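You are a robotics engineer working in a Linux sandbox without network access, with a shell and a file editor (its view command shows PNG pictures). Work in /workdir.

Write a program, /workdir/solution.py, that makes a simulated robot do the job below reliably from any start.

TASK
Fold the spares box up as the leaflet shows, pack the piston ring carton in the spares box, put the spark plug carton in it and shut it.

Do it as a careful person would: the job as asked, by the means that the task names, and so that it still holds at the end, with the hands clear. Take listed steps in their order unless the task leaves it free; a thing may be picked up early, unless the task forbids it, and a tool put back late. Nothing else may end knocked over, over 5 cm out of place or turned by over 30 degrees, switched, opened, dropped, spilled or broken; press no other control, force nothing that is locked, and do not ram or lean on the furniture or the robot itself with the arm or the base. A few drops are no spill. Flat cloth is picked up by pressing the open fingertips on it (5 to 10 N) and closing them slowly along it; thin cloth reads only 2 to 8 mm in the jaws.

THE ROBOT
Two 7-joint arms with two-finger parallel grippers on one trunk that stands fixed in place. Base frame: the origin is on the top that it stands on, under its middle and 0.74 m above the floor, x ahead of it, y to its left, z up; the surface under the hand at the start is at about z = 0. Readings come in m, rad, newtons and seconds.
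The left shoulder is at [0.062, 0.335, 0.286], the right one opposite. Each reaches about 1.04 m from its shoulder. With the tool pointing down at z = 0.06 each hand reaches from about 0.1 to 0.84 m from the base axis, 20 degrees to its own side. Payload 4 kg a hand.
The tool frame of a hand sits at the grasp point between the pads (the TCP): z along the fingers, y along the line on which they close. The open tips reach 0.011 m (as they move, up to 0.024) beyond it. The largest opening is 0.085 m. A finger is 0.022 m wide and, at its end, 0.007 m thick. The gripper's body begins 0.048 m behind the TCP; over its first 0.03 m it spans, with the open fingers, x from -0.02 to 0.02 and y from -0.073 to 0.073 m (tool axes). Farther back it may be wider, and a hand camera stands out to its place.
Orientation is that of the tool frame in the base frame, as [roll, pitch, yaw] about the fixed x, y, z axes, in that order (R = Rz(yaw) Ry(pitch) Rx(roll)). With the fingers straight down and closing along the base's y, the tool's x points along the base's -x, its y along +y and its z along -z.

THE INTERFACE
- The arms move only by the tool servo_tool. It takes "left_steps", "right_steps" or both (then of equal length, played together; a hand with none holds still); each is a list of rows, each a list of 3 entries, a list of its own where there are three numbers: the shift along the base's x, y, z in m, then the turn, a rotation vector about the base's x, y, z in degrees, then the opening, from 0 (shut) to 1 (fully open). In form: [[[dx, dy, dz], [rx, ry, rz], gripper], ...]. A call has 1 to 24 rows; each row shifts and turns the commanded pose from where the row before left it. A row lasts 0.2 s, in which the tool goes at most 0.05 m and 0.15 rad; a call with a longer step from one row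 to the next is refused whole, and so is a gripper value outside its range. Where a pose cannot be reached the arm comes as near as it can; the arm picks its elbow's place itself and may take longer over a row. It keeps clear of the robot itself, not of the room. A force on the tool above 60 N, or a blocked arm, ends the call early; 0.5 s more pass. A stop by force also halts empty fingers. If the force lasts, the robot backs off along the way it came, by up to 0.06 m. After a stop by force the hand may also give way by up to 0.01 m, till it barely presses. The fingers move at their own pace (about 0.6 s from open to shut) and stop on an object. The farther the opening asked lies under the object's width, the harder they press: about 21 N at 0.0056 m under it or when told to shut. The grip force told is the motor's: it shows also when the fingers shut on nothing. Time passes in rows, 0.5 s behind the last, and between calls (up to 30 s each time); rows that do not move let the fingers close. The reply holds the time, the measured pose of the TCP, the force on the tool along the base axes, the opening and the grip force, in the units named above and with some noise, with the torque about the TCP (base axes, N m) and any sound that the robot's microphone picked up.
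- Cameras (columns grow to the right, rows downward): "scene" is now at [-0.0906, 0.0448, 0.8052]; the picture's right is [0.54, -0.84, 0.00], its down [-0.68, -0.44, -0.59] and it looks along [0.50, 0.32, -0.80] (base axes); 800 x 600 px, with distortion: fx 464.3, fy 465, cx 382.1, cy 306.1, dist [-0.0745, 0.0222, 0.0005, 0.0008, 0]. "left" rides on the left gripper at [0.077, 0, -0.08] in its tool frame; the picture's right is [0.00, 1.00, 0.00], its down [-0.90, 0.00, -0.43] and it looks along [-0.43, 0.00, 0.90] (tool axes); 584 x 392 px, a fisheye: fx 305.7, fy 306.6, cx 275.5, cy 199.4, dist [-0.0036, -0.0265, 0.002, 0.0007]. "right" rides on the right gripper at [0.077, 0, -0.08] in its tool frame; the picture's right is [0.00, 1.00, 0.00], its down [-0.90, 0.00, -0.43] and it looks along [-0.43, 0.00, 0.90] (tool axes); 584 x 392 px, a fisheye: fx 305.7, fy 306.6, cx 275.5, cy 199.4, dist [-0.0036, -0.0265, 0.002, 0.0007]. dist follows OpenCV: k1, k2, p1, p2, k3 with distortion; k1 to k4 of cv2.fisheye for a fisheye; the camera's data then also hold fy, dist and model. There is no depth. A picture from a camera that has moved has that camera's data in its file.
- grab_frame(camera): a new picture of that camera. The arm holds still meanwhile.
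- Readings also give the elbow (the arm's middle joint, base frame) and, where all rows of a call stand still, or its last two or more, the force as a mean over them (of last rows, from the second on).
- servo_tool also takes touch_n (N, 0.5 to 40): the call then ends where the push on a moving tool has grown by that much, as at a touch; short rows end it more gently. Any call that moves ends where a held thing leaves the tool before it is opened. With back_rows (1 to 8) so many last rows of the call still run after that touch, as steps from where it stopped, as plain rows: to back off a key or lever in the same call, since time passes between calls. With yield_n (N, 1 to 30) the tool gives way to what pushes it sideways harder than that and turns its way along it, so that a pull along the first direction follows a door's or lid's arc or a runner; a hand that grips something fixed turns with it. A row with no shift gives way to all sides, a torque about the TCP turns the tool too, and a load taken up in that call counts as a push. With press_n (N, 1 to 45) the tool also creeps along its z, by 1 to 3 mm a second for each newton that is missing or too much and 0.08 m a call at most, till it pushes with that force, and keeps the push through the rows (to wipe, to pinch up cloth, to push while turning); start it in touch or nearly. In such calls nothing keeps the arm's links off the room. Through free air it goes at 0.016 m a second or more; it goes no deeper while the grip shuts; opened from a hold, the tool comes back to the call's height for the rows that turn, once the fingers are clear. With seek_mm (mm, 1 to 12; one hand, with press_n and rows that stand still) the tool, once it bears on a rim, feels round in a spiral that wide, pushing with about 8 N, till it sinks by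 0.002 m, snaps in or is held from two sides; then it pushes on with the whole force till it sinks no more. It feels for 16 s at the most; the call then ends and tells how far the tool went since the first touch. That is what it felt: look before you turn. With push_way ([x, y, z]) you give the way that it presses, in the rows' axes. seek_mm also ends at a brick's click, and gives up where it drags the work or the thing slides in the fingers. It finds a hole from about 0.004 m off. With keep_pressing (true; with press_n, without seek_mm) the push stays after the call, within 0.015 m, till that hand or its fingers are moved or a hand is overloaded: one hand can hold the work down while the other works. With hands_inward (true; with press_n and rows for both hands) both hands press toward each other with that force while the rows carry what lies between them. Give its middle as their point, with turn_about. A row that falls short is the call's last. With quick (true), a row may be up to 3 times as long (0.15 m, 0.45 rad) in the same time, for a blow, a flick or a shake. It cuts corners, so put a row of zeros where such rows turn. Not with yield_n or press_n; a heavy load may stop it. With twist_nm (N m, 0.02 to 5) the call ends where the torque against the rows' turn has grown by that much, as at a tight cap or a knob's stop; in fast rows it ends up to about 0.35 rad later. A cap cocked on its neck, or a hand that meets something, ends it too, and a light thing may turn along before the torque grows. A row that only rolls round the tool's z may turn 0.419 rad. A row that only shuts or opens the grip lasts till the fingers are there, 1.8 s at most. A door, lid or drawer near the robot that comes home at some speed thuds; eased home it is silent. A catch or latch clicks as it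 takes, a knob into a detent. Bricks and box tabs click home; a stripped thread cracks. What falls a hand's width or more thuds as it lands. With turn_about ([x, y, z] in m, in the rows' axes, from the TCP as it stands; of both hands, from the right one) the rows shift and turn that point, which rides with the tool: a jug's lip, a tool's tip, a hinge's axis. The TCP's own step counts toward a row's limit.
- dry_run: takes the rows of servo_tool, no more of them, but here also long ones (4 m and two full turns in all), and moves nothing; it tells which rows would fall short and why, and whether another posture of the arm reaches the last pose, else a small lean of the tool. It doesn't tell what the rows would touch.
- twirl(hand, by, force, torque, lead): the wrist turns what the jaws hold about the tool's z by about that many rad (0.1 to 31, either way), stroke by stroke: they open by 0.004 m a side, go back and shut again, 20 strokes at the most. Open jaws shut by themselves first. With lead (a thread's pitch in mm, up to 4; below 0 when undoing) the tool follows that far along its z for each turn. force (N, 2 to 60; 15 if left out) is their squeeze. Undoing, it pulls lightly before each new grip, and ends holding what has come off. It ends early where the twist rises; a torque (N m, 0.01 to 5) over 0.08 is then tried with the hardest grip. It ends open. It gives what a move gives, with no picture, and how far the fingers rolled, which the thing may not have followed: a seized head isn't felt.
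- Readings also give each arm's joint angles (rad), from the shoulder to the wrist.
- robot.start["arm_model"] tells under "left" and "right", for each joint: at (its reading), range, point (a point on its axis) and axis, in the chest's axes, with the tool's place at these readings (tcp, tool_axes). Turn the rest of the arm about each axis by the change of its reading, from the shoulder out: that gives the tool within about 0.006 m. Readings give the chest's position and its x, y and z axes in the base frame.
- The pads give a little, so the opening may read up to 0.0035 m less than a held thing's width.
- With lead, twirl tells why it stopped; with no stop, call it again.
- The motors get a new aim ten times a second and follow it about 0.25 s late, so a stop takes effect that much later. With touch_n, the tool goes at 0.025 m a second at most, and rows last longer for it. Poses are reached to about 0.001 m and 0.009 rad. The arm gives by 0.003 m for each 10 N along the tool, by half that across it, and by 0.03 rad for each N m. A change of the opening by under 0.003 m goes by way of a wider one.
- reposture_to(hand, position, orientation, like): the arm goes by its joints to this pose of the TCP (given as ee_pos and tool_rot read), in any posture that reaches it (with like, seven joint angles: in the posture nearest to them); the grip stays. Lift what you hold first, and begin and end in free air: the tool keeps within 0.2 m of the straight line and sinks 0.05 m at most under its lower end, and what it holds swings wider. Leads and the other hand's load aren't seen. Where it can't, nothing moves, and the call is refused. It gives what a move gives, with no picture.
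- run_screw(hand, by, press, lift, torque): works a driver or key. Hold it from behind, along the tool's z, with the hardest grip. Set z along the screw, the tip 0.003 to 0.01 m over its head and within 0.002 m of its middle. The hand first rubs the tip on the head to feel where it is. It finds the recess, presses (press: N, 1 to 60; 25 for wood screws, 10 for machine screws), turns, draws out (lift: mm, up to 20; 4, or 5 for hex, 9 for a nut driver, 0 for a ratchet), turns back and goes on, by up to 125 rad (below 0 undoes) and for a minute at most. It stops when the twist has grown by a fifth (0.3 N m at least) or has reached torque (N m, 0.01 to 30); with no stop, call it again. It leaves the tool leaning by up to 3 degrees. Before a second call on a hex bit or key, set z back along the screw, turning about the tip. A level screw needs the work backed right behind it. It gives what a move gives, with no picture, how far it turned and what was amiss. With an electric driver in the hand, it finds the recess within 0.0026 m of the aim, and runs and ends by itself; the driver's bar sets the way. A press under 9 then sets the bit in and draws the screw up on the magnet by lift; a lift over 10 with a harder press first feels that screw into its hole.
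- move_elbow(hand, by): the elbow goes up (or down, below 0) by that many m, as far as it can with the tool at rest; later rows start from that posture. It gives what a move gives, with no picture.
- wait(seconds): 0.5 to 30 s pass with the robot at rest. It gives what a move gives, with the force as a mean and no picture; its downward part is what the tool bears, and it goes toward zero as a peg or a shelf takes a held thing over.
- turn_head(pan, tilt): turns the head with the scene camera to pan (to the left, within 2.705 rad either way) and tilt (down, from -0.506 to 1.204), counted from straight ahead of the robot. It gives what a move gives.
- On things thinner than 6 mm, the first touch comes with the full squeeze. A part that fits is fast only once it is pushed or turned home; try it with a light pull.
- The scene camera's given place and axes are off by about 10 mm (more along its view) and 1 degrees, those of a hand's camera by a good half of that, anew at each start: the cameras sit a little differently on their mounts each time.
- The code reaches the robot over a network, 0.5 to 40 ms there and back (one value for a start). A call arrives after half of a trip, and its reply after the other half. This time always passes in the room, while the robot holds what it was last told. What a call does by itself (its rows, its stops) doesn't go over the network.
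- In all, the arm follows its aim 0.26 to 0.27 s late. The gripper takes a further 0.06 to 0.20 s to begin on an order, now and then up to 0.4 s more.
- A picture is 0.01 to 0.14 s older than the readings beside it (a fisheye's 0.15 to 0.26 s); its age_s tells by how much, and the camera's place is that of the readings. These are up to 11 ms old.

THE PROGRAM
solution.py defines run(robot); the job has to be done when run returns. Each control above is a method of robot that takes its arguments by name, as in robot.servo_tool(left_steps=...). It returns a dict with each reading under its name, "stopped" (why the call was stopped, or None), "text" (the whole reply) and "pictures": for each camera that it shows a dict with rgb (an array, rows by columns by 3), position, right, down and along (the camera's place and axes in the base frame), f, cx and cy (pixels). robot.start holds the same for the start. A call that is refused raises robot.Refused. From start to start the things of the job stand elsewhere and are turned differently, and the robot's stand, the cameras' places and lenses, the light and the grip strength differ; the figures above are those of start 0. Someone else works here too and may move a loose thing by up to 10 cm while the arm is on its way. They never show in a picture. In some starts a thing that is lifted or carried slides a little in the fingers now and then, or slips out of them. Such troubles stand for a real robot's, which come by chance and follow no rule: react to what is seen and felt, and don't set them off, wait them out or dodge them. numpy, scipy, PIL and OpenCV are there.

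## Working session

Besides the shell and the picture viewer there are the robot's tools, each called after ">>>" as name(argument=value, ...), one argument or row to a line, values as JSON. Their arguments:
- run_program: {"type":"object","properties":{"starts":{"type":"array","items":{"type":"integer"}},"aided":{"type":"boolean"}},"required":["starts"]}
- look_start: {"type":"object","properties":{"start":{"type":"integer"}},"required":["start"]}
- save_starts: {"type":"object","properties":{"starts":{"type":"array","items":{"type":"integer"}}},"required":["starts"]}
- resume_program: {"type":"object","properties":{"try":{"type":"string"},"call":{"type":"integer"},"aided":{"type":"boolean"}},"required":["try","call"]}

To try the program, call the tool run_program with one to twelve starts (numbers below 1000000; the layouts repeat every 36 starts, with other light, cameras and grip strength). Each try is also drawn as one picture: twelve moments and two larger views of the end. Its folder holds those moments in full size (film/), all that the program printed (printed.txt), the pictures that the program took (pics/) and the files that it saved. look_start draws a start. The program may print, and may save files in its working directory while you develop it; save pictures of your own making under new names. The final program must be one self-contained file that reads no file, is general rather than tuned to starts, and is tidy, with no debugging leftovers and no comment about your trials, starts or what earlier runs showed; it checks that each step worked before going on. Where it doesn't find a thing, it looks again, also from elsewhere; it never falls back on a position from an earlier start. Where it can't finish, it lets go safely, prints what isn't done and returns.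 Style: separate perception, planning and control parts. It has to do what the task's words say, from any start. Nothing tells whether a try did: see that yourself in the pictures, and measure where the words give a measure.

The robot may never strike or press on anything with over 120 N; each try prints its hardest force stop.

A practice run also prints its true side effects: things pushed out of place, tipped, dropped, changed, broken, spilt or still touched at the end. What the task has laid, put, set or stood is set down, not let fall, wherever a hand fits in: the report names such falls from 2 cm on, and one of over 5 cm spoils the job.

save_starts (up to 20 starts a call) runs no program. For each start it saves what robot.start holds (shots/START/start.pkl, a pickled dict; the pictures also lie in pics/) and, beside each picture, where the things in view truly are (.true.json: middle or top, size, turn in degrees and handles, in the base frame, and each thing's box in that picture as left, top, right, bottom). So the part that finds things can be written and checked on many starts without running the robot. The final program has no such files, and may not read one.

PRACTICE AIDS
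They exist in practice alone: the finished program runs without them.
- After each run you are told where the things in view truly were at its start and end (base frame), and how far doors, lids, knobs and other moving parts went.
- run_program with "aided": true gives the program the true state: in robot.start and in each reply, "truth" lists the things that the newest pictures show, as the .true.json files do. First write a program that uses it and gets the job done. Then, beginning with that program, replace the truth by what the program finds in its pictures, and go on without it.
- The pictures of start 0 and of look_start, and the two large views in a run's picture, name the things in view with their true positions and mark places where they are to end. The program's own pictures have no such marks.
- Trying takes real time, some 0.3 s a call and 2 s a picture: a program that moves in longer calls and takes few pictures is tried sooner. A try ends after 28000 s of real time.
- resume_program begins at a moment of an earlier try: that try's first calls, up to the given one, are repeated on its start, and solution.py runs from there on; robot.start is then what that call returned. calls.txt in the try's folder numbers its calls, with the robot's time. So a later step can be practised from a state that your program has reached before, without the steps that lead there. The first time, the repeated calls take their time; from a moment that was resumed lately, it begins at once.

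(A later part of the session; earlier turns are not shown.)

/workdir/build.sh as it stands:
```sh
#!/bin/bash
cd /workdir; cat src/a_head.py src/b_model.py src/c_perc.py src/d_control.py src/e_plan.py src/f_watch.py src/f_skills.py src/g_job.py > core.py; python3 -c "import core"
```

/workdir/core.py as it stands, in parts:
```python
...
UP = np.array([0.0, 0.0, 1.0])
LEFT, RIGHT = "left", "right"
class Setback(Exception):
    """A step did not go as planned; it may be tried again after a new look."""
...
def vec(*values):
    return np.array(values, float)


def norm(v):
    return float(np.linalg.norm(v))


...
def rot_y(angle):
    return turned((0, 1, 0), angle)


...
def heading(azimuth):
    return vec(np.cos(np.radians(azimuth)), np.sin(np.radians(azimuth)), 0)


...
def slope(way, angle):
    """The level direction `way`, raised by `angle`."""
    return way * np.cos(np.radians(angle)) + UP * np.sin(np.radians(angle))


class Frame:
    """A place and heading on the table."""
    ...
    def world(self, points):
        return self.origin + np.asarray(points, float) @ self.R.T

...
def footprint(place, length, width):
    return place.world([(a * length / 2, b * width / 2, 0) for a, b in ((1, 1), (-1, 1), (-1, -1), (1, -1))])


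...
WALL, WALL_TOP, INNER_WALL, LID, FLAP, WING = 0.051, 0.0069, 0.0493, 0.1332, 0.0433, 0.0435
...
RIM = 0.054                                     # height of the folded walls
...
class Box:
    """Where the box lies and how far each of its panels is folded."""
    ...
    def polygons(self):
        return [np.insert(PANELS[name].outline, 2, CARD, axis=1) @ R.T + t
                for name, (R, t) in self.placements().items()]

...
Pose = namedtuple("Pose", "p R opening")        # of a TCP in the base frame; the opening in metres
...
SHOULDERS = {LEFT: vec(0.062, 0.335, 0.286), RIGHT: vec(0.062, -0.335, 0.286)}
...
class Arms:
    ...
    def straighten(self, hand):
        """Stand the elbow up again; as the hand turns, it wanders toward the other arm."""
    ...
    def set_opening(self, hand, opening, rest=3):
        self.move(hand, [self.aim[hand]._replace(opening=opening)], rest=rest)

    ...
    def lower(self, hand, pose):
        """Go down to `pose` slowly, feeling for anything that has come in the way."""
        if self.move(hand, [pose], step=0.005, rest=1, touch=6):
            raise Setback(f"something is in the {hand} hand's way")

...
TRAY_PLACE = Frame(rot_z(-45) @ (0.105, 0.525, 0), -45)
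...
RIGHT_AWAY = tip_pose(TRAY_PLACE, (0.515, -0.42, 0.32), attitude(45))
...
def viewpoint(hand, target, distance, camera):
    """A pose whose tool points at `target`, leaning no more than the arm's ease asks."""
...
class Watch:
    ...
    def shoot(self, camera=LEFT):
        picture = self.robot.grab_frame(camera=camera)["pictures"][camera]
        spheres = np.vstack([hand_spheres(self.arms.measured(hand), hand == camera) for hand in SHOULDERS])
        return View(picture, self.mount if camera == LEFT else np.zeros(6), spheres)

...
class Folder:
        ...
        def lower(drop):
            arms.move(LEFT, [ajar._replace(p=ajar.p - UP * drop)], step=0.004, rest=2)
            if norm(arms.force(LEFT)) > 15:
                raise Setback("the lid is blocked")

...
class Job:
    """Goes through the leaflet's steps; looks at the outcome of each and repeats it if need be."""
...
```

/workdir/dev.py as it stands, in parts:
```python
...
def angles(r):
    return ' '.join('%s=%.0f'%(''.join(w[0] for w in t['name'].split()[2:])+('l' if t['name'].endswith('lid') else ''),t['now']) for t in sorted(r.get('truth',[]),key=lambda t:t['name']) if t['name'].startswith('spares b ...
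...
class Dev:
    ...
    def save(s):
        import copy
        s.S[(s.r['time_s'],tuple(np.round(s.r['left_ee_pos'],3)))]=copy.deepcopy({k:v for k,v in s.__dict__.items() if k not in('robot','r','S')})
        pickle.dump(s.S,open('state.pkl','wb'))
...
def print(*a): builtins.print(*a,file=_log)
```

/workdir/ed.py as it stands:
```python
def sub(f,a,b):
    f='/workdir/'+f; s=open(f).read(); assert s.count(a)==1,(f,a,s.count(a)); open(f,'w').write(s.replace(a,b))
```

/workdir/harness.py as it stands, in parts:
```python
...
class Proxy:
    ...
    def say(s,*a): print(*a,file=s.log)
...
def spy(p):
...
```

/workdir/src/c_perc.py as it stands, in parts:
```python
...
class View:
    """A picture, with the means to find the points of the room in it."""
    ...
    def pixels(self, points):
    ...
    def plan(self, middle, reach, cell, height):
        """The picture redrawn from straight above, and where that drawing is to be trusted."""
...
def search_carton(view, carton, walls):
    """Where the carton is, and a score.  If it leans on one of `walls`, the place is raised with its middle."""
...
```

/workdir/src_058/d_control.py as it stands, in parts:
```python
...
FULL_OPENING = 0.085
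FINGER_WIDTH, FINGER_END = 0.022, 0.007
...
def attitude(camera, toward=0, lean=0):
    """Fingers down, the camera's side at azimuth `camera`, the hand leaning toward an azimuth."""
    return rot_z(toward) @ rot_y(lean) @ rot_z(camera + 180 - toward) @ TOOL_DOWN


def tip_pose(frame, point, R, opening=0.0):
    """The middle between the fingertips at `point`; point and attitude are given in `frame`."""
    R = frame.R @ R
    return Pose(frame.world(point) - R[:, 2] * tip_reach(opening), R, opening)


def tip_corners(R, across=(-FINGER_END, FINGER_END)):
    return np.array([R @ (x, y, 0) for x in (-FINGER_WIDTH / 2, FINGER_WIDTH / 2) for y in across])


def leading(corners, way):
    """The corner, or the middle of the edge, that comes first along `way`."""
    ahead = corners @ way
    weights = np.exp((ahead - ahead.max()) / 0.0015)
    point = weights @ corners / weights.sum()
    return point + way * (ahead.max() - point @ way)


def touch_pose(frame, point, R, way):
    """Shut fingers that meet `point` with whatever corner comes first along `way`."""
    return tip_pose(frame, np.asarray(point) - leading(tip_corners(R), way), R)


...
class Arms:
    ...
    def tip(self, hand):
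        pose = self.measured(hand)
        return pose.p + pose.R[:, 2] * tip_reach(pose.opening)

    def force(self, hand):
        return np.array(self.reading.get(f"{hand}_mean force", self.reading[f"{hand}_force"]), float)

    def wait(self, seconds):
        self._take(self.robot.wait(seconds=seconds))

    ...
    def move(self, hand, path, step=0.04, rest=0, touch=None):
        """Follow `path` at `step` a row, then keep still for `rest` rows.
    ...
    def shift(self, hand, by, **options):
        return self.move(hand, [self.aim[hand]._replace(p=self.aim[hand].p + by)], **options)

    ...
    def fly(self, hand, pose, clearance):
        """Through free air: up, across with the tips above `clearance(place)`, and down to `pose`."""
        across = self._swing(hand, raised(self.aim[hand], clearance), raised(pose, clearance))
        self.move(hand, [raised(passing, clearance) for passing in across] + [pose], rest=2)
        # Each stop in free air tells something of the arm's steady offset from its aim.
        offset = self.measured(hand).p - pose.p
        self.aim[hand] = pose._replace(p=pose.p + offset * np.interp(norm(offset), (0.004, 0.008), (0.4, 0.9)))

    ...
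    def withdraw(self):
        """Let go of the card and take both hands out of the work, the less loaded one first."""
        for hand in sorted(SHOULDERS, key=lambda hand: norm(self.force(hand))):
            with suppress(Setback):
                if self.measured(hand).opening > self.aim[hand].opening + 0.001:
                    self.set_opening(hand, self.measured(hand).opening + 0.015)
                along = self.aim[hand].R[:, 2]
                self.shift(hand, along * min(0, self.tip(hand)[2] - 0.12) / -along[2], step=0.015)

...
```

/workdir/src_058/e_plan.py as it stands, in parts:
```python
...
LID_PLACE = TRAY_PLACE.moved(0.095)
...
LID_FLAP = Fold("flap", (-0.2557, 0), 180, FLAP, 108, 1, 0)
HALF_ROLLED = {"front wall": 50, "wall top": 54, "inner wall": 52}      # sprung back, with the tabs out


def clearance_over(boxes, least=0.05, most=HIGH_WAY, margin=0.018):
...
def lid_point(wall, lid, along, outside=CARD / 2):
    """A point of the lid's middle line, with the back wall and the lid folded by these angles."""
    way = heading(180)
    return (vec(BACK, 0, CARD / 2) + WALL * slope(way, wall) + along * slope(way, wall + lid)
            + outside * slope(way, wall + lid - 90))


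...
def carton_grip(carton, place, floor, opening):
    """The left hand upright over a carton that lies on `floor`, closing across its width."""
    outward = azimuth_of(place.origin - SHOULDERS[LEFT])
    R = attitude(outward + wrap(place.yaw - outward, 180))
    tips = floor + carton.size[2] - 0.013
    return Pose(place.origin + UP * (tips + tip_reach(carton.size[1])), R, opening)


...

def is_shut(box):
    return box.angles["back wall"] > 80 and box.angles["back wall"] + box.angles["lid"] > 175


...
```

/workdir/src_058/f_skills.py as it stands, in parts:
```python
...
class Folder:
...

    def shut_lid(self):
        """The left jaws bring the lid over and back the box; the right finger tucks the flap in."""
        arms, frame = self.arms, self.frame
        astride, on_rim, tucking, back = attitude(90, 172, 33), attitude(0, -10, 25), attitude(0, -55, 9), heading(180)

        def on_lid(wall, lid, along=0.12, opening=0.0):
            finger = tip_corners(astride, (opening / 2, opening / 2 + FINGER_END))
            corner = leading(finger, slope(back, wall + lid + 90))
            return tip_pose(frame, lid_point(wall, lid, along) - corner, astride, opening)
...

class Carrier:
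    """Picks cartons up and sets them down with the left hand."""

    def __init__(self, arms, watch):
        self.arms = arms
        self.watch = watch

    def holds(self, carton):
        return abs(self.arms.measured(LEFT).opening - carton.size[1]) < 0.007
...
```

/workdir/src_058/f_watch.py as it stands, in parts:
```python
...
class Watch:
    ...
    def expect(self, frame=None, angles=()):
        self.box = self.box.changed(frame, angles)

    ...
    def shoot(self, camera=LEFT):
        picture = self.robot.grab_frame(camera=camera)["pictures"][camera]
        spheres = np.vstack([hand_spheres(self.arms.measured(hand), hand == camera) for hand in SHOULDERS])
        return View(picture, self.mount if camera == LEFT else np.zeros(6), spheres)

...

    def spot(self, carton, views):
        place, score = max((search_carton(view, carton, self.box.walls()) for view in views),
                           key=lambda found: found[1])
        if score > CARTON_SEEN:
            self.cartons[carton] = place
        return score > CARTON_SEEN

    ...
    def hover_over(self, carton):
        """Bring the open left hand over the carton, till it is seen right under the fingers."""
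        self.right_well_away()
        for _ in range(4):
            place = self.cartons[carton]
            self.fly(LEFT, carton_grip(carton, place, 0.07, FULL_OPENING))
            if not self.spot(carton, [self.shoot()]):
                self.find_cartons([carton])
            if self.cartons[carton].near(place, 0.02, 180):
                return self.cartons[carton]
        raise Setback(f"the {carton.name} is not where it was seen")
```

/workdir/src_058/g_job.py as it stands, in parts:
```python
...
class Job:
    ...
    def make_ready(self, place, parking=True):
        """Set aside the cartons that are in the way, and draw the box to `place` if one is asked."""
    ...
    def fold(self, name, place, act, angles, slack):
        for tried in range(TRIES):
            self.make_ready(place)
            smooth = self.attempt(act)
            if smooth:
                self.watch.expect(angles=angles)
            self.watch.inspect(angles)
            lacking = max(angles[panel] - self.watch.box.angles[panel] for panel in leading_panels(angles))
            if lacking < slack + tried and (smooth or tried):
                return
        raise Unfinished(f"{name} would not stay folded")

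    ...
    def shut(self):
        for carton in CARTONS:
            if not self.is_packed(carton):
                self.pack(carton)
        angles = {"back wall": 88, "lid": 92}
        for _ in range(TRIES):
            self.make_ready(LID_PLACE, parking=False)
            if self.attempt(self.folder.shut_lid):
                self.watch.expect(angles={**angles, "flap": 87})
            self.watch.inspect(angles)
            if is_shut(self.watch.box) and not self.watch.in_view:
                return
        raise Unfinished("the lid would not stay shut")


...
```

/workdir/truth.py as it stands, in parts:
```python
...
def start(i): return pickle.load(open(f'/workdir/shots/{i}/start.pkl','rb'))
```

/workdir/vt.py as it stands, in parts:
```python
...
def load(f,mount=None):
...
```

```bash
cd /workdir && python3 - <<'E'
from ed import sub
s=open('src/f_skills.py').read()
a=s.index('    def shut_lid(self):'); b=s.index('class Carrier:')
new='''    def on_lid(self, wall, lid, along=0.12, opening=0.0):
        """The left hand behind the box, its foremost finger on the lid."""
        R = attitude(90, 172, 33)
        finger = tip_corners(R, (opening / 2, opening / 2 + FINGER_END))
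        corner = leading(finger, slope(heading(180), wall + lid + 90))
        return tip_pose(self.frame, lid_point(wall, lid, along) - corner, R, opening)

    def lower_lid(self, drop):
        """From ajar, with one left finger on the lid and the other behind the back wall."""
        ajar = self.on_lid(90, 65, 0.076, FULL_OPENING)
        self.arms.move(LEFT, [ajar._replace(p=ajar.p - UP * drop)], step=0.004, rest=2)
        if norm(self.arms.force(LEFT)) > 15:
            raise Setback("the lid is blocked")

    def tuck_lid_in(self):
        """The left jaws bring the lid over and back the box; the right finger tucks the flap in."""
        arms, frame, on_lid = self.arms, self.frame, self.on_lid
        on_rim, tucking, back = attitude(0, -10, 25), attitude(0, -55, 9), heading(180)

        def on_flap(angle):
            u, _, z = lid_point(90, 65, LID, 0) + FLAP * slope(back, 155 + angle)
            return touch_pose(frame, (u + 0.0005, 0, max(RIM + 0.0025, z - 0.011)), tucking, back)

        self.watch.fly(LEFT, on_lid(25, 10))
        self.watch.fly(RIGHT, touch_pose(frame, (0.061, -0.012, 0.07), on_rim, back))
        arms.move(RIGHT, [touch_pose(frame, (0.061, -0.012, RIM - 0.0025), on_rim, back)], step=0.005, rest=2)
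        if arms.force(RIGHT)[2] < 3:
            raise Setback("the finger did not find the front wall")
        arms.move(LEFT, [on_lid(*angles) for angles in ((40, 10), (55, 15), (70, 15), (85, 15))], step=0.02)
        arms.move(LEFT, [on_lid(90, *stage) for stage in (
            (20, 0.118, 0), (30, 0.11, 0.02), (40, 0.095, 0.05), (47, 0.08, FULL_OPENING))], step=0.01, rest=2)
        arms.move(RIGHT, [touch_pose(frame, (0.075, -0.012, 0.06), on_rim, back),
                          touch_pose(frame, (0.11, 0, 0.07), tucking, back)])
        arms.move(LEFT, [on_lid(90, lid, 0.076, FULL_OPENING) for lid in (53, 59, 65)], step=0.01, rest=1)
        arms.move(RIGHT, [on_flap(angle) for angle in (50, 60, 70, 80, 90, 97, 103)], step=0.005, rest=2)
        self.lower_lid(0.008)
        self.lower_lid(0.016)
        self.watch.expect(angles=LID_AJAR)
        arms.move(RIGHT, [touch_pose(frame, point, tucking, back) for point in ((0.09, 0, 0.062), (0.13, 0, 0.1))],
                  step=0.015)

    def shut_lid(self):
        if is_tucked_in(self.watch.box):
            self.watch.fly(LEFT, self.on_lid(90, 65, 0.076, FULL_OPENING))
        else:
            self.tuck_lid_in()
        self.lower_lid(0.032)
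        self.arms.wait(8)
        self.arms.shift(LEFT, self.frame.R @ (-0.003, 0, 0.01), step=0.003)
        self.arms.shift(LEFT, self.frame.R @ (-0.03, 0, 0.06), step=0.02)


'''
open('src/f_skills.py','w').write(s[:a]+new+s[b:])
sub('src/e_plan.py','''# sprung back, with the tabs out
''','''# sprung back, with the tabs out
LID_AJAR = {"back wall": 88, "lid": 78, "flap": 85}
''')
sub('src/e_plan.py','''def is_shut(box):
    return box.angles["back wall"] > 80 and box.angles["back wall"] + box.angles["lid"] > 175
''','''def is_tucked_in(box):
    """Whether the lid is so far down that its flap has to be behind the front wall."""
    return box.angles["back wall"] + box.angles["lid"] > 157


def is_shut(box):
    return box.angles["back wall"] > 78 and box.angles["back wall"] + box.angles["lid"] > 175
''')
sub('src/g_job.py','''            self.make_ready(LID_PLACE, parking=False)
''','''            if not is_tucked_in(self.watch.box):
                self.make_ready(LID_PLACE, parking=False)
''')
sub('src/g_job.py','self.watch.expect(angles={**angles, "flap": 87})','self.watch.expect(angles=angles)')
sub('src/d_control.py','self.tip(hand)[2] - 0.12)','self.tip(hand)[2] - 0.19)')
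sub('src/f_watch.py','''    def spot(self, carton, views):
        place, score = max((search_carton(view, carton, self.box.walls()) for view in views),
                           key=lambda found: found[1])
''','''    def spot(self, carton, views, may_lean=True):
        walls = self.box.walls() if may_lean else []
        place, score = max((search_carton(view, carton, walls) for view in views), key=lambda found: found[1])
''')
sub('src/f_watch.py','''        for _ in range(4):
            place = self.cartons[carton]
            self.fly(LEFT, carton_grip(carton, place, 0.07, FULL_OPENING))
            if not self.spot(carton, [self.shoot()]):''','''        for may_lean in (True, True, True, False, False):       # glare can make a flat one seem to lean
            place = self.cartons[carton]
            self.fly(LEFT, carton_grip(carton, place, 0.07, FULL_OPENING))
            if not self.spot(carton, [self.shoot()], may_lean):''')
E
./build.sh; grep -n "shut\|SABO" runs/057_start29/log.txt | head -30 | cut -c1-220; grep -n "SABO" runs/057_*/log.txt
```

```text
123:  SABOTAGE belief moved 0.01 -0.012 3
300:  SETBACK SABOTAGE swing_back_wall 7
378:325 717s shut/shut_lid r(71,-10,54) F(-0,-2,7) 
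379:326 720s shut/shut_lid l(-62,-5.1,166) F(-0,1,-1) bw=86 lid=13 
380:327 724s shut/shut_lid l(-55,-6.5,83) w85 bw=90 lid=46 
381:328 725s shut/shut_lid r(121,-0.0,73) 
382:329 726s shut/shut_lid l(-41,-6.5,62) w85 box(4,1,-1d) lid=64 
383:330 730s shut/shut_lid r(70,0.8,57) F(2,-0,0) box(4,2,0d) fl=106 
384:331 732s shut_lid/lower l(-41,-6.2,56) F(-1,1,4) w86 box(4,2,0d) bw=89 lid=70 fl=108 
385:332 733s shut_lid/lower l(-42,-6.1,48) F(-1,1,3) w86 box(3,2,0d) bw=86 lid=78 fl=103 fbe=90 nbe=89 
386:  SETBACK SABOTAGE shut_lid 9
391:337 0s shut/inspect v337_left.pkl box(3,2,0d)
473:FAILED shutting the lid Traceback (most recent call last):
477:  File "/workdir/core.py", line 1607, in shut
484:== shutting the lid 993s fw=90 wt=81 iw=98 bw=88 lid=95 fl=85 fs=90 ffe=90 fbe=90 fwi=88 ns=90 nfe=90 nbe=90 nwi=91
runs/057_start26/log.txt:56:  SABOTAGE belief moved 0.04 0.02 10
runs/057_start26/log.txt:376:  SETBACK SABOTAGE shut_lid 6
runs/057_start27/log.txt:85:  SETBACK SABOTAGE start_crease 2
runs/057_start27/log.txt:359:  SETBACK SABOTAGE shut_lid 8
runs/057_start28/log.txt:90:  SETBACK SABOTAGE fold_ear 4
runs/057_start29/log.txt:123:  SABOTAGE belief moved 0.01 -0.012 3
runs/057_start29/log.txt:300:  SETBACK SABOTAGE swing_back_wall 7
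runs/057_start29/log.txt:386:  SETBACK SABOTAGE shut_lid 9
runs/057_start33/log.txt:194:  SETBACK SABOTAGE raise_front 3
runs/057_start33/log.txt:283:  SABOTAGE belief moved 0.02 0.0 0
runs/057_start33/log.txt:342:  SETBACK SABOTAGE raise_lid 12
```

```bash
cd /workdir; cat > m4.py <<'E'
from vt import *
s=pickle.load(open('shots/4/start.pkl','rb'))
v=View(s['pictures']['scene'],np.zeros(6),np.zeros((0,4)))
print(v.eye)
cell=.0015; R=.75
rgb,known=v.plan(vec(.35,0,0),R,cell,0)
im=(rgb*known[...,None]).astype(np.uint8)
# x up, y left
im=np.ascontiguousarray(im.transpose(1,0,2)[::-1,::-1])
def px(p): return (int((R-p[1])/cell),int((R-(p[0]-.35))/cell))
for x in np.arange(-.3,1.1,.1):
    cv2.line(im,px((x,-1)),px((x,1)),(255,255,0),1) if abs(x)<1e-6 else None
    cv2.putText(im,'%.1f'%x,px((x,.745)),0,.45,(255,255,0),1)
    for y in np.arange(-.7,.8,.1): cv2.circle(im,px((x,y)),1,(255,255,0),-1)
for y in np.arange(-.7,.8,.1): cv2.putText(im,'%.1f'%y,px((-.28,y+.02)),0,.45,(255,255,0),1)
L=footprint(Frame((.351,.041),-101),.42,.193); cv2.polylines(im,[np.array([px(p) for p in L])],True,(255,0,255),1)
for h in SHOULDERS: cv2.circle(im,px(SHOULDERS[h]),int(.05/cell),(0,255,255),1); cv2.circle(im,px(SHOULDERS[h]),int(.70/cell),(0,255,255),1)
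for p in Box(TRAY_PLACE).polygons(): cv2.polylines(im,[np.array([px(q) for q in p])],True,(0,255,0),1)
Image.fromarray(im[:940]).save('v/m.png')
Image.fromarray(np.hstack([s['pictures'][c]['rgb'] for c in('left','right')])).save('v/m2.png')
E
python3 m4.py
```

```text
[-0.1  0.   0.8]
```

View /workdir/v/m.png

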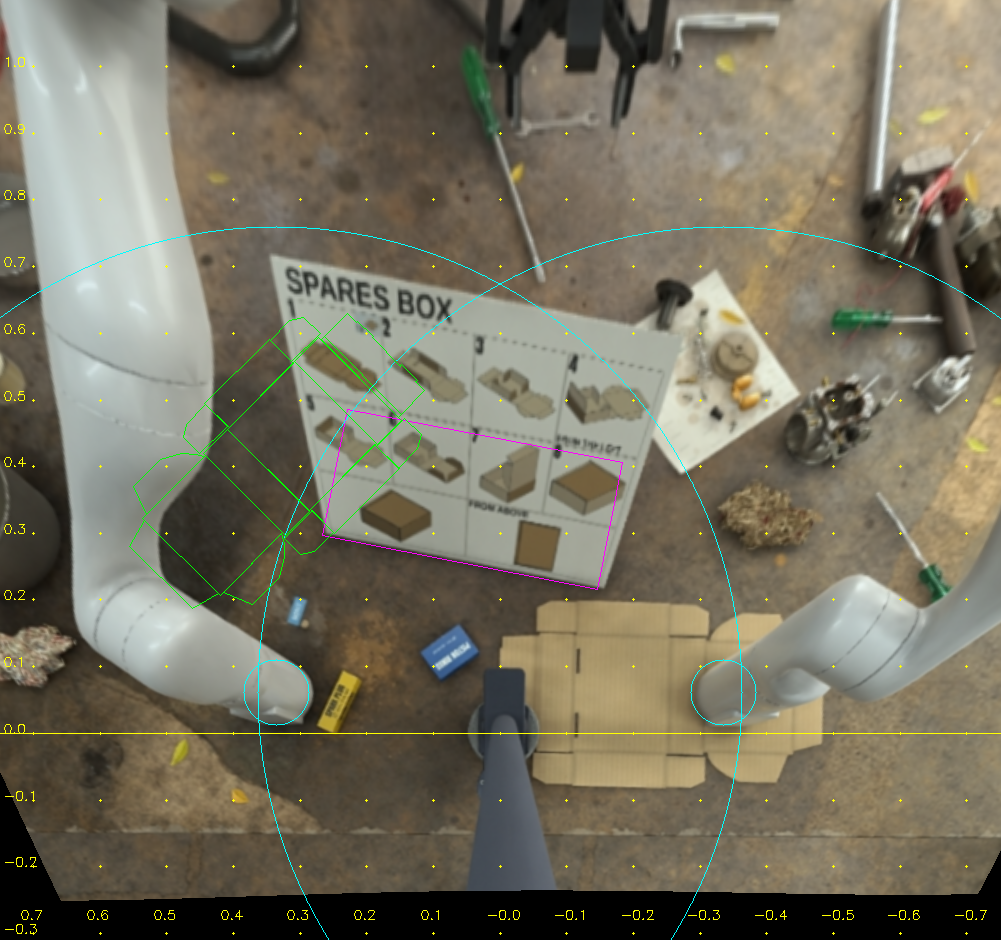

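View /workdir/v/m2.png

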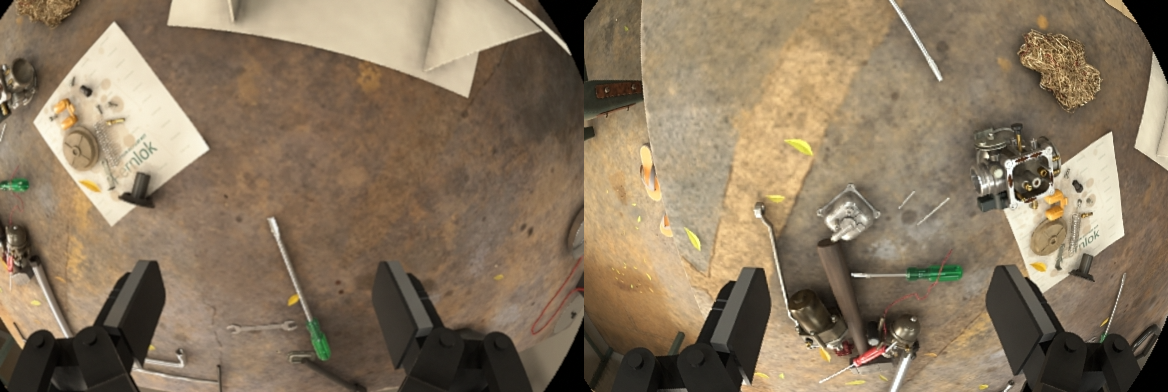

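```bash
cd /workdir
python3 - <<'E'
from vt import *
from scipy.optimize import least_squares
s=pickle.load(open('shots/4/start.pkl','rb'))
v=View(s['pictures']['scene'],np.zeros(6),np.zeros((0,4)))
px=np.array([(262,180),(487,213),(457,347),(269,313)])
def corners(p):
    f=Frame(p[:2],p[2]); return f.world([(-.21,p[3],.265),(.21,p[3],.265),(.21,0,0.003),(-.21,0,0.003)])
r=least_squares(lambda p:(v.pixels(corners(p))-px).ravel(),[.25,.06,-101,.13]); print(np.round(r.x,3).tolist(),r.fun)
print(Frame((.351,.041),-101).world((0,-.0965,0)).tolist())
im=Image.open('shots/3/pics/000_scene.png'); 
import json
for n in range(36):
    for t in json.load(open(f'shots/{n}/pics/000_scene.true.json'))['things']:
        if 'leaflet' in t['name']: print(n,t['centre'][:2],t['yaw'],t['size'],end='; ')
E
python3 - <<'E'
from PIL import Image
im=Image.open('/workdir/runs/058_start1011/film/'+sorted(__import__('os').listdir('/workdir/runs/058_start1011/film'))[0]); print(im.size)
w,h=im.size
im.crop((int(w*.35),int(h*.48),int(w*.85),int(h*1.0))).resize((1000,780),Image.LANCZOS).save('/workdir/v/m.png')
E
```

```text
[0.258, 0.051, -100.639, 0.151] [-0.6  0.   1.2 -0.2 -2.3 -0.3  1.5  0.6]
[0.25627297679730043, 0.059413068053836574, 0.0]
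1 [0.219, 0.036] 139.0 [0.42, 0.193, 0.265]; 3 [0.232, 0.059] 137.0 [0.42, 0.193, 0.265]; 4 [0.351, 0.041] -101.0 [0.42, 0.193, 0.265]; 5 [0.223, 0.061] 143.0 [0.42, 0.193, 0.265]; 7 [0.203, 0.075] 125.0 [0.42, 0.193, 0.265]; 10 [0.228, 0.025] 131.0 [0.42, 0.193, 0.265]; 12 [0.209, 0.063] 127.0 [0.42, 0.193, 0.265]; 26 [0.223, 0.089] 126.0 [0.42, 0.193, 0.265]; 27 [0.21, 0.042] 130.0 [0.42, 0.193, 0.265]; 29 [0.212, 0.057] 131.0 [0.42, 0.193, 0.265]; 30 [0.213, 0.085] 127.0 [0.42, 0.193, 0.265]; 32 [0.202, 0.077] 132.0 [0.42, 0.193, 0.265]; 35 [0.216, 0.068] 135.0 [0.42, 0.193, 0.265]; (640, 400)
```

View /workdir/v/m.png

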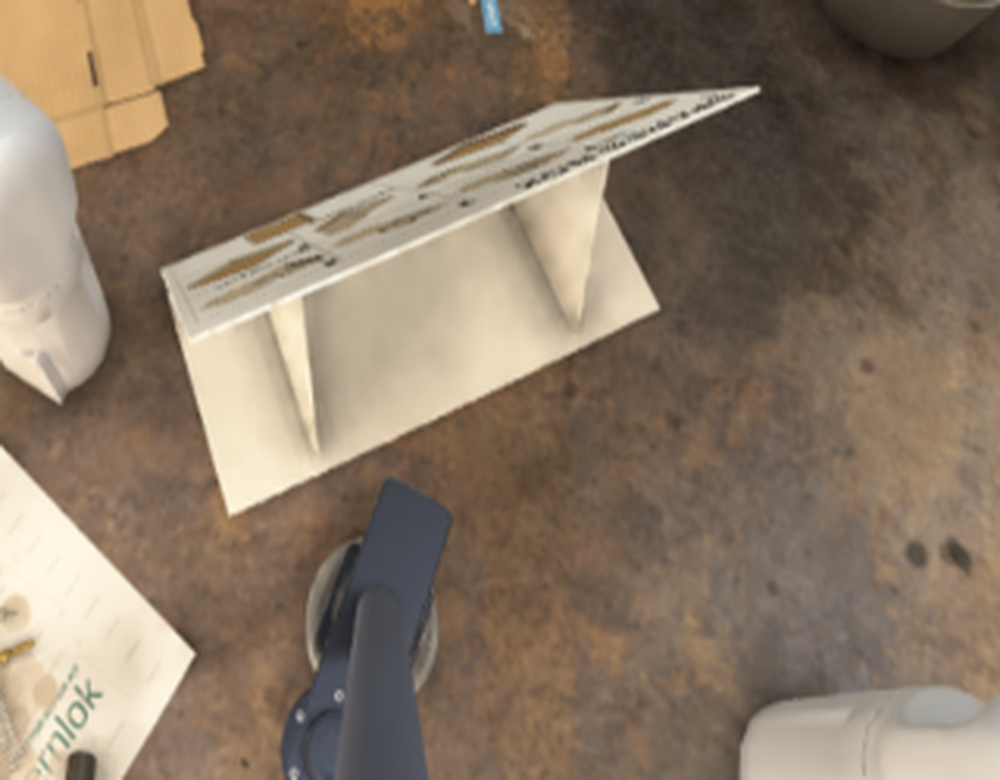

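```bash
cd /workdir && cat > x4.py <<'E'
"layout 4 experiments"
import harness, core, pickle
from core import *
def setup(robot):
    p=harness.Proxy(robot); job=p.job=core.Job(p); p.t0=0; harness.spy(p)
    job.watch.box=job.watch.last_seen=Box(Frame((.061,-.174),89))
    return p,job,job.arms,job.watch
def leaf(p): t=p.T['box leaflet']; p.say('   LEAF',t['centre'],t['yaw'],t['tilt'],'box leaflet' in p.fresh)
def run(robot):
    p,job,a,w=setup(robot); high=lambda place:.32
    f=Frame((.351,.041),-11); R=attitude(90,0,30); down=R[:,2]
    def grip(depth,op): return tip_pose(f,vec(.0545,0,.265)+down*depth,R,op)
    a.fly(RIGHT,RIGHT_AWAY,high); a.straighten(RIGHT)
    for x,y,cam in((.65,.42,90),(.65,.1,0)):
        a.fly(LEFT,viewpoint(LEFT,vec(x,y,0),.33,cam),high); a.straighten(LEFT); w.shoot()
    w.shoot('scene')
    for x,y,cam in((.25,.15,0),(.25,-.12,0),(.25,-.15,-45)):
        a.fly(LEFT,Pose(vec(x,y,.26),attitude(cam),0.),lambda pl:.32 if pl[0]>.27 else .1); a.straighten(LEFT); w.shoot()
    a.fly(LEFT,grip(-.06,.07),high); a.straighten(LEFT); w.shoot()
    a.lower(LEFT,grip(.04,.07)); leaf(p)
    a.set_opening(LEFT,0,5); leaf(p)
    a.shift(LEFT,UP*.04,step=.01,rest=4); w.shoot('scene'); leaf(p)
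    a.shift(LEFT,UP*.04,step=.01,rest=4); w.shoot('scene'); leaf(p)
    a.move(LEFT,[grip(.04,0)],step=.01,rest=3); leaf(p)
    a.set_opening(LEFT,.05); a.move(LEFT,[grip(-.06,.05)]); w.shoot('scene'); leaf(p)
E
cat > solution.py <<'E'
import sys; sys.path.insert(0,'/workdir')
import x4
def run(robot): x4.run(robot)
E
```

```text
(no output)
```

>>> run_program(
  starts=[4],
  aided=true,
)

```text
start 4: the program crashed; ended at 47 s after 20 calls; force stops 0; side effects: none; picture: runs/060_start4/film.png
truly, at the start (base frame, m): spares box middle [0.061, -0.174, 0.002], turned 179.0 degrees; piston ring carton middle [0.118, 0.08, 0.009], turned 126.0 degrees; spares box inside top [0.061, -0.176, 0.003], turned 179.0 degrees; spark plug carton middle [0.044, 0.241, 0.011], turned -25.0 degrees; idle screw middle [0.433, -0.502, 0.079], turned to 180.0 degrees (shut 0.0, open 540.0); pilot jet middle [0.445, -0.465, 0.083], turned -70.0 degrees; throttle lever middle [0.42, -0.493, 0.047], turned to -0.0 degrees (shut 0.0, open 75.0); choke knob middle [0.398, -0.468, 0.054], slid to 0.0 (shut 0.0, open 0.013); float bowl middle [0.522, -0.646, 0.02], turned -48.0 degrees; fallen leaf middle [0.434, -0.702, 0.001], turned -120.0 degrees; stripped carburettor middle [0.443, -0.458, 0.046], turned -70.0 degrees; float pin middle [0.503, -0.574, 0.001], turned -37.0 degrees; jet needle middle [0.52, -0.539, 0.001], turned -44.0 degrees; fallen leaf middle [0.502, -0.739, 0.001], turned -95.0 degrees; box leaflet middle [0.351, 0.041, 0.133], turned -101.0 degrees; big screwdriver middle [0.256, -0.611, 0.013], turned 33.0 degrees
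truly, at the end (base frame, m): spares box middle [0.061, -0.174, 0.002], turned 179.0 degrees; piston ring carton middle [0.118, 0.08, 0.009], turned 126.0 degrees; spares box inside top [0.061, -0.176, 0.003], turned 179.0 degrees; spark plug carton middle [0.044, 0.241, 0.011], turned -25.0 degrees; box leaflet middle [0.351, 0.041, 0.133], turned -101.0 degrees; idle screw middle [0.433, -0.502, 0.079], turned to 180.0 degrees (shut 0.0, open 540.0); stripped carburettor middle [0.443, -0.458, 0.046], turned -70.0 degrees; choke knob middle [0.398, -0.468, 0.054], slid to 0.0 (shut 0.0, open 0.013); twin float middle [0.504, -0.351, 0.009], turned -67.0 degrees; throttle lever middle [0.42, -0.493, 0.047], turned to -0.0 degrees (shut 0.0, open 75.0); diaphragm cover middle [0.564, -0.341, 0.009], turned -80.0 degrees; bowl screw middle [0.51, -0.387, 0.003], turned 9.0 degrees; plunger nut middle [0.478, -0.314, 0.006], turned -125.0 degrees; bowl screw middle [0.46, -0.339, 0.003], turned 72.0 degrees; bowl screw middle [0.509, -0.295, 0.003], turned -69.0 degrees; slide spring middle [0.559, -0.288, 0.008], turned 17.0 degrees
truly, parts that move: idle screw turns from 0 (shut) to 540 (open) degrees: 180 at the start, 180 to 180 on the way, 180 at the end; throttle lever turns from 0 (shut) to 75 (open) degrees: -0 at the start, -0 to -0 on the way, -0 at the end; choke knob slides from 0 (shut) to 13 (open) mm: 0 at the start, 0 to 0 on the way, 0 at the end; spares box left front ear turns from 90 (shut) to 0 (open) degrees: -0 at the start, -0 to -0 on the way, -0 at the end; spares box left side turns from 90 (shut) to 0 (open) degrees: -0 at the start, -0 to -0 on the way, -0 at the end; spares box left back ear turns from 90 (shut) to 0 (open) degrees: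 0 at the start, 0 to 0 on the way, 0 at the end; spares box front wall turns from 90 (shut) to 0 (open) degrees: -0 at the start, -0 to -0 on the way, -0 at the end; spares box wall top turns from 90 (shut) to 0 (open) degrees: -0 at the start, -0 to -0 on the way, -0 at the end
Traceback (most recent call last):
  File "solution.py", line 3, in run
    def run(robot): x4.run(robot)
                    ~~~~~~^^^^^^^
  File "/workdir/x4.py", line 19, in run
    a.fly(LEFT,grip(-.06,.07),high); a.straighten(LEFT); w.shoot()
    ~~~~~^^^^^^^^^^^^^^^^^^^^^^^^^^
  File "/workdir/core.py", line 757, in fly
    self.move(hand, [raised(passing, clearance) for passing in across] + [pose], rest=2)
    ~~~~~~~~~^^^^^^^^^^^^^^^^^^^^^^^^^^^^^^^^^^^^^^^^^^^^^^^^^^^^^^^^^^^^^^^^^^^^^^^^^^^
  File "/workdir/core.py", line 728, in move
    raise Setback(f"the {hand} hand was stopped or fell short")
core.Setback: the left hand was stopped or fell short
```

```bash
cd /workdir && cat runs/060_start4/log.txt | cut -c1-220; cat t9.py
```

```text
1 5s fly r(-230,-437,320) w16 box(0,0,-180d) 
2 8s fly r(-180,-454,319) box(0,0,-180d) 
3 10s straighten -0.08 0.34 -0.00 1.32 -0.00 1.48 0.08 like -0.06 0.34 0.00 1.33 0.00 1.47 0.06 off 0.4 box(0,0,-180d) 
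4 15s fly l(387,-525,321) w38 box(0,0,-180d) 
5 20s fly l(601,-568,306) box(0,0,-180d) 
6 22s straighten -0.14 0.67 0.02 0.83 -0.01 1.61 -1.41 like -0.14 0.66 0.00 0.84 0.00 1.64 -1.43 off 0.2 box(0,0,-180d) 
7 0s  v007_left.pkl box(0,0,-180d)
8 27s fly l(298,-554,302) box(0,0,-180d) 
9 29s straighten 0.39 0.64 0.06 0.89 -0.04 1.50 -0.35 like 0.38 0.64 0.00 0.89 0.00 1.61 -0.38 off 0.4 box(0,0,-180d) 
10 0s  v010_left.pkl box(0,0,-180d)
11 0s  v011_scene.pkl box(0,0,-180d)
12 33s fly l(327,-181,237) box(0,0,-180d) 
13 0s  v013_left.pkl box(0,0,-180d)
14 36s fly l(55,-188,235) box(48,-57,-180d) 
15 37s straighten 1.16 0.47 -0.02 1.40 0.01 1.27 -1.17 like 1.18 0.48 0.00 1.39 0.00 1.28 -1.18 off 0.5 box(48,-57,-180d) 
16 0s  v016_left.pkl box(48,-57,-180d)
17 40s fly l(27,-188,237) box(48,-57,-180d) 
18 0s  v018_left.pkl box(48,-57,-180d)
19 46s fly l(182,-347,319) w62 box(0,0,-180d) 
20 47s fly l(185,-349,320) w65 box(0,0,-180d) left hand out of reach, approached as far as the arm can: row 1 (row 1: joint 6 at its end (1 is at the shoulder); short by 0.007 m and 0.07 rad)
  SETBACK the left hand was stopped or fell short
import pickle,glob,sys,numpy as np,cv2
from PIL import Image
ims=[]
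for f in sys.argv[1:]:
    d=pickle.load(open(f'runs/{f}_left.pkl','rb')); im=d['pic']['rgb'].copy(); cv2.putText(im,f,(5,20),0,0.6,(255,255,255),2); ims.append(im)
while len(ims)%3 and len(ims)>3: ims.append(ims[0]*0)
Image.fromarray(np.vstack([np.hstack(ims[i:i+3]) for i in range(0,len(ims),3)])).save('v/m.png')
```

```bash
cd /workdir && python3 - <<'E'
import pickle,numpy as np,cv2
from PIL import Image
L=lambda f:pickle.load(open(f'runs/060_start4/{f}.pkl','rb'))['pic']['rgb']
ims=[L(f'v{n:03d}_left') for n in(7,10,13,16,18)]+[cv2.resize(L('v011_scene'),(584,392))]
Image.fromarray(np.vstack([np.hstack(ims[:3]),np.hstack(ims[3:])])).save('v/m.png')
d=pickle.load(open('runs/060_start4/v018_left.pkl','rb'))
for n,t in d['T'].items():
    if 'size' in t and 'centre' in t and t['centre'][1]>-.3 and 'spares' not in n: print(n,t['centre'],t['size'])
E
```

```text
piston ring carton [0.118, 0.08, 0.009] [0.07, 0.05, 0.018]
spark plug carton [0.044, 0.241, 0.011] [0.088, 0.024, 0.022]
box leaflet [0.351, 0.041, 0.133] [0.42, 0.193, 0.265]
throttle slide [0.622, -0.238, 0.018] [0.055, 0.055, 0.042]
slide spring [0.559, -0.288, 0.008] [0.072, 0.015, 0.015]
pebble [0.162, 0.297, 0.002] [0.016, 0.013, 0.008]
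```

View /workdir/v/m.png

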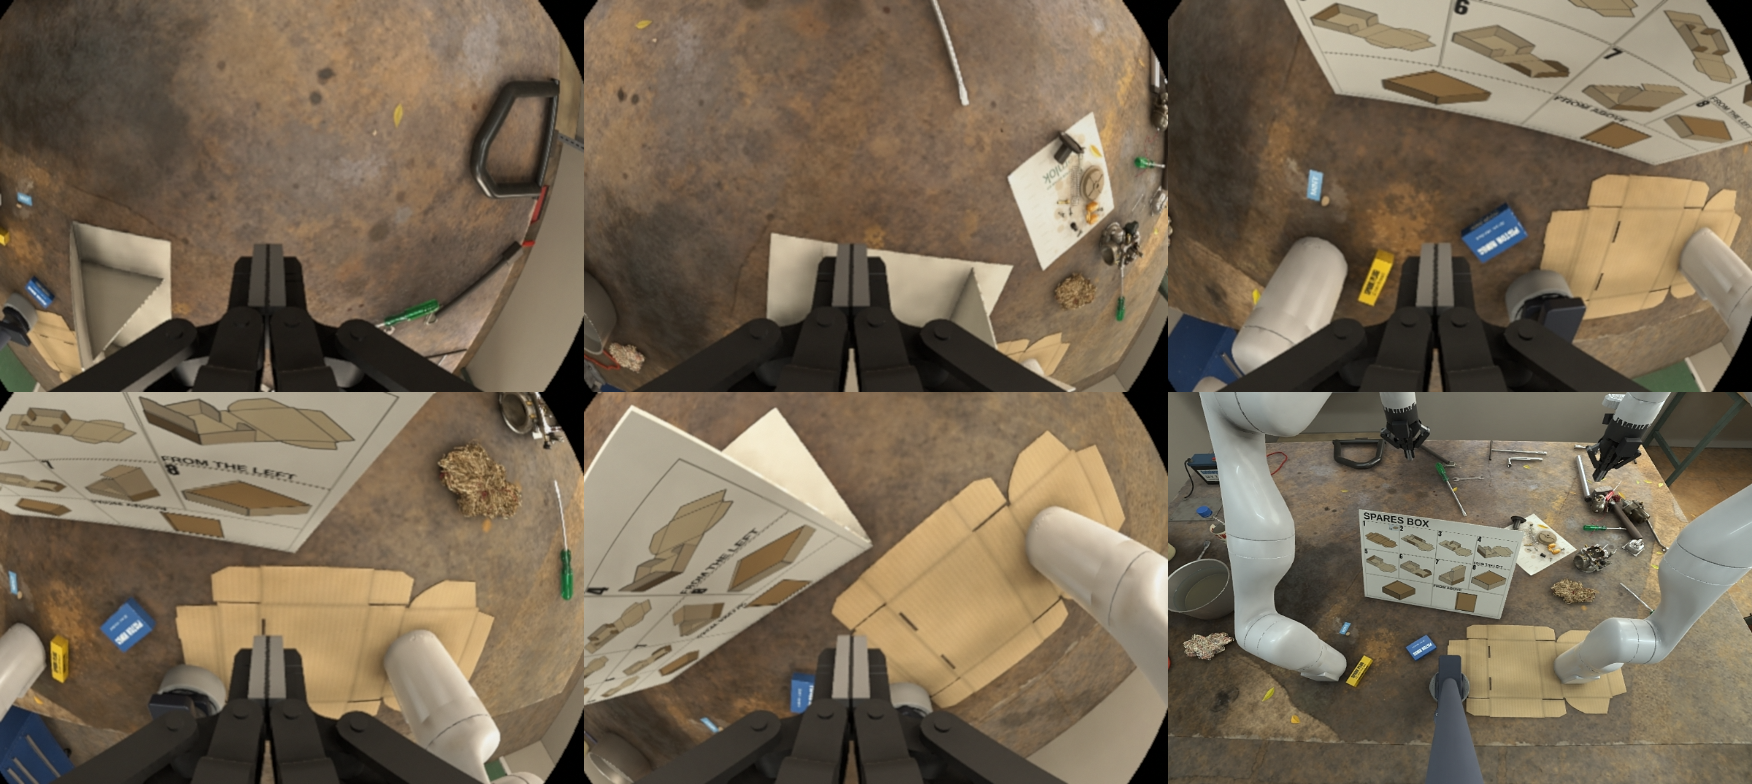

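```bash
cd /workdir && python3 - <<'E'
s=open('x4.py').read()
s=s[:s.index('def run(robot)')]+'''def dry(p,a,hand,path,tag):
    steps=[];last=a.aim[hand]
    for pose in path:
        steps.append([(pose.p-last.p).tolist(),Rotation.from_matrix(pose.R@last.R.T).as_rotvec(degrees=True).tolist(),pose.opening/.085]); last=pose
    r=p._r.dry_run(**{hand+'_steps':steps}); p.say('DRY',tag,r['text'][:300])
def run(robot):
    p,job,a,w=setup(robot); high=lambda place:.32
    f=Frame((.351,.041),-11); R=attitude(-90,0,30)@rot_y(40); down=attitude(-90,0,30)[:,2]
    def grip(depth,op): return tip_pose(f,vec(.0545,0,.265)+down*depth,R,op)
    a.fly(RIGHT,RIGHT_AWAY,high); a.straighten(RIGHT)
    a.fly(LEFT,grip(-.06,.07),high); a.straighten(LEFT); w.shoot()
    a.lower(LEFT,grip(.028,.07)); leaf(p)
    a.set_opening(LEFT,0,5); leaf(p)
    a.shift(LEFT,UP*.03,step=.01,rest=4); w.shoot('scene'); leaf(p)
    a.shift(LEFT,UP*.04+(.1,.1,0),step=.02,rest=4); w.shoot('scene'); leaf(p)
    a.shift(LEFT,-UP*.05,step=.01,rest=3); a.move(LEFT,[a.aim[LEFT]._replace(p=a.aim[LEFT].p-UP*.03)],step=.005,touch=3); leaf(p)
    a.set_opening(LEFT,.05); a.shift(LEFT,-f.R@down*.08); w.shoot('scene'); leaf(p)
    lv=Frame((0,0),0); R=attitude(0)
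    a.fly(LEFT,tip_pose(lv,(.225,-.2,.05),R),lambda pl:.32 if pl[0]>.3 else .1); a.straighten(LEFT)
    a.move(LEFT,[tip_pose(lv,(.225,-.2,-.0005),R)],step=.01,rest=2)
    for k in range(3): a.shift(LEFT,vec(-.012,0,0),step=.004,rest=3)
    w.shoot('scene'); p.say(p.T['spares box'])
    a.shift(LEFT,UP*.15)
    c=Frame((.044,.241),-25)
    a.fly(LEFT,tip_pose(lv,(.2,.1,.15),attitude(-25,-25,20)),lambda pl:.1); a.straighten(LEFT)
    for lean in(25,35,45,55):
      for off in(0,.02):
        R=attitude(0,0,lean); dry(p,a,LEFT,[tip_pose(c,vec(off,0,.012)-R[:,2]*d,R,.04) for d in(.1,.05,.02,0)],'plug %d %.2f'%(lean,off))
    for lean in(25,35,45):
        R=attitude(-25,-70,lean); dry(p,a,LEFT,[tip_pose(lv,vec(.044,.241,.022)-R[:,2]*d,R,0) for d in(.1,.05,.02,0)],'plug top %d'%lean)
    c=Frame((.118,.08),126-180)
    for lean in(0,10,20):
        R=attitude(0,0,lean); dry(p,a,LEFT,[tip_pose(c,vec(0,0,.008)+UP*d,R,.066) for d in(.1,.05,.02,0)],'ring %d'%lean)
'''
open('x4.py','w').write(s)
E
```

```text
(no output)
```

>>> run_program(
  starts=[4],
  aided=true,
)

```text
start 4: the program ran to its end; ended at 51 s after 39 calls; force stops 0; side effects: none; picture: runs/061_start4/film.png
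truly, at the start (base frame, m): spares box middle [0.061, -0.174, 0.002], turned 179.0 degrees; piston ring carton middle [0.118, 0.08, 0.009], turned 126.0 degrees; spares box inside top [0.061, -0.176, 0.003], turned 179.0 degrees; spark plug carton middle [0.044, 0.241, 0.011], turned -25.0 degrees; idle screw middle [0.433, -0.502, 0.079], turned to 180.0 degrees (shut 0.0, open 540.0); pilot jet middle [0.445, -0.465, 0.083], turned -70.0 degrees; throttle lever middle [0.42, -0.493, 0.047], turned to -0.0 degrees (shut 0.0, open 75.0); choke knob middle [0.398, -0.468, 0.054], slid to 0.0 (shut 0.0, open 0.013); float bowl middle [0.522, -0.646, 0.02], turned -48.0 degrees; fallen leaf middle [0.434, -0.702, 0.001], turned -120.0 degrees; stripped carburettor middle [0.443, -0.458, 0.046], turned -70.0 degrees; float pin middle [0.503, -0.574, 0.001], turned -37.0 degrees; jet needle middle [0.52, -0.539, 0.001], turned -44.0 degrees; fallen leaf middle [0.502, -0.739, 0.001], turned -95.0 degrees; box leaflet middle [0.351, 0.041, 0.133], turned -101.0 degrees; big screwdriver middle [0.256, -0.611, 0.013], turned 33.0 degrees
truly, at the end (base frame, m): spares box middle [0.039, -0.175, 0.002], turned -180.0 degrees; piston ring carton middle [0.118, 0.08, 0.009], turned 126.0 degrees; spares box inside top [0.039, -0.177, 0.003], turned -180.0 degrees; spark plug carton middle [0.044, 0.241, 0.011], turned -25.0 degrees; spares box left front ear middle [0.15, -0.077, 0.002], turned to 0.0 degrees (shut 90.0, open 0.0); box leaflet middle [0.451, 0.139, 0.133], turned -101.0 degrees; spares box inner wall middle [0.038, -0.02, 0.002], turned to -0.0 degrees (shut 90.0, open 0.0); sweet wrapper middle [0.183, 0.309, 0.0], its own corners [[0.161, 0.306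, 0.0], [0.199, 0.295, 0.0], [0.205, 0.312, 0.0], [0.167, 0.324, 0.0]], 100% lying open; spares box wall top middle [0.038, -0.049, 0.002], turned to -0.0 degrees (shut 90.0, open 0.0); spares box front wall middle [0.038, -0.078, 0.002], turned to -0.0 degrees (shut 90.0, open 0.0); idle screw middle [0.433, -0.502, 0.079], turned to 180.0 degrees (shut 0.0, open 540.0); stripped carburettor middle [0.443, -0.458, 0.046], turned -70.0 degrees; spares box left side middle [0.151, -0.175, 0.002], turned to -0.0 degrees (shut 90.0, open 0.0); choke knob middle [0.398, -0.468, 0.054], slid to 0.0 (shut 0.0, open 0.013); twin float middle [0.504, -0.351, 0.009], turned -67.0 degrees; throttle lever middle [0.42, -0.493, 0.047], turned to -0.0 degrees (shut 0.0, open 75.0)
truly, parts that move: idle screw turns from 0 (shut) to 540 (open) degrees: 180 at the start, 180 to 180 on the way, 180 at the end; throttle lever turns from 0 (shut) to 75 (open) degrees: -0 at the start, -0 to -0 on the way, -0 at the end; choke knob slides from 0 (shut) to 13 (open) mm: 0 at the start, 0 to 0 on the way, 0 at the end; spares box left side turns from 90 (shut) to 0 (open) degrees: -0 at the start, -0 to -0 on the way, -0 at the end; spares box left back ear turns from 90 (shut) to 0 (open) degrees: 0 at the start, 0 to 0 on the way, 0 at the end; spares box left front ear turns from 90 (shut) to 0 (open) degrees: -0 at the start, -0 to -0 on the way, 0 at the end; spares box back wall turns from 90 (shut) to 0 (open) degrees: -0 at the start, -0 to -0 on the way, -0 at the end; spares box left lid wing turns from 90 (shut) to 0 (open) degrees: 0 at the start, 0 to 0 on the way, 0 at the end
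```

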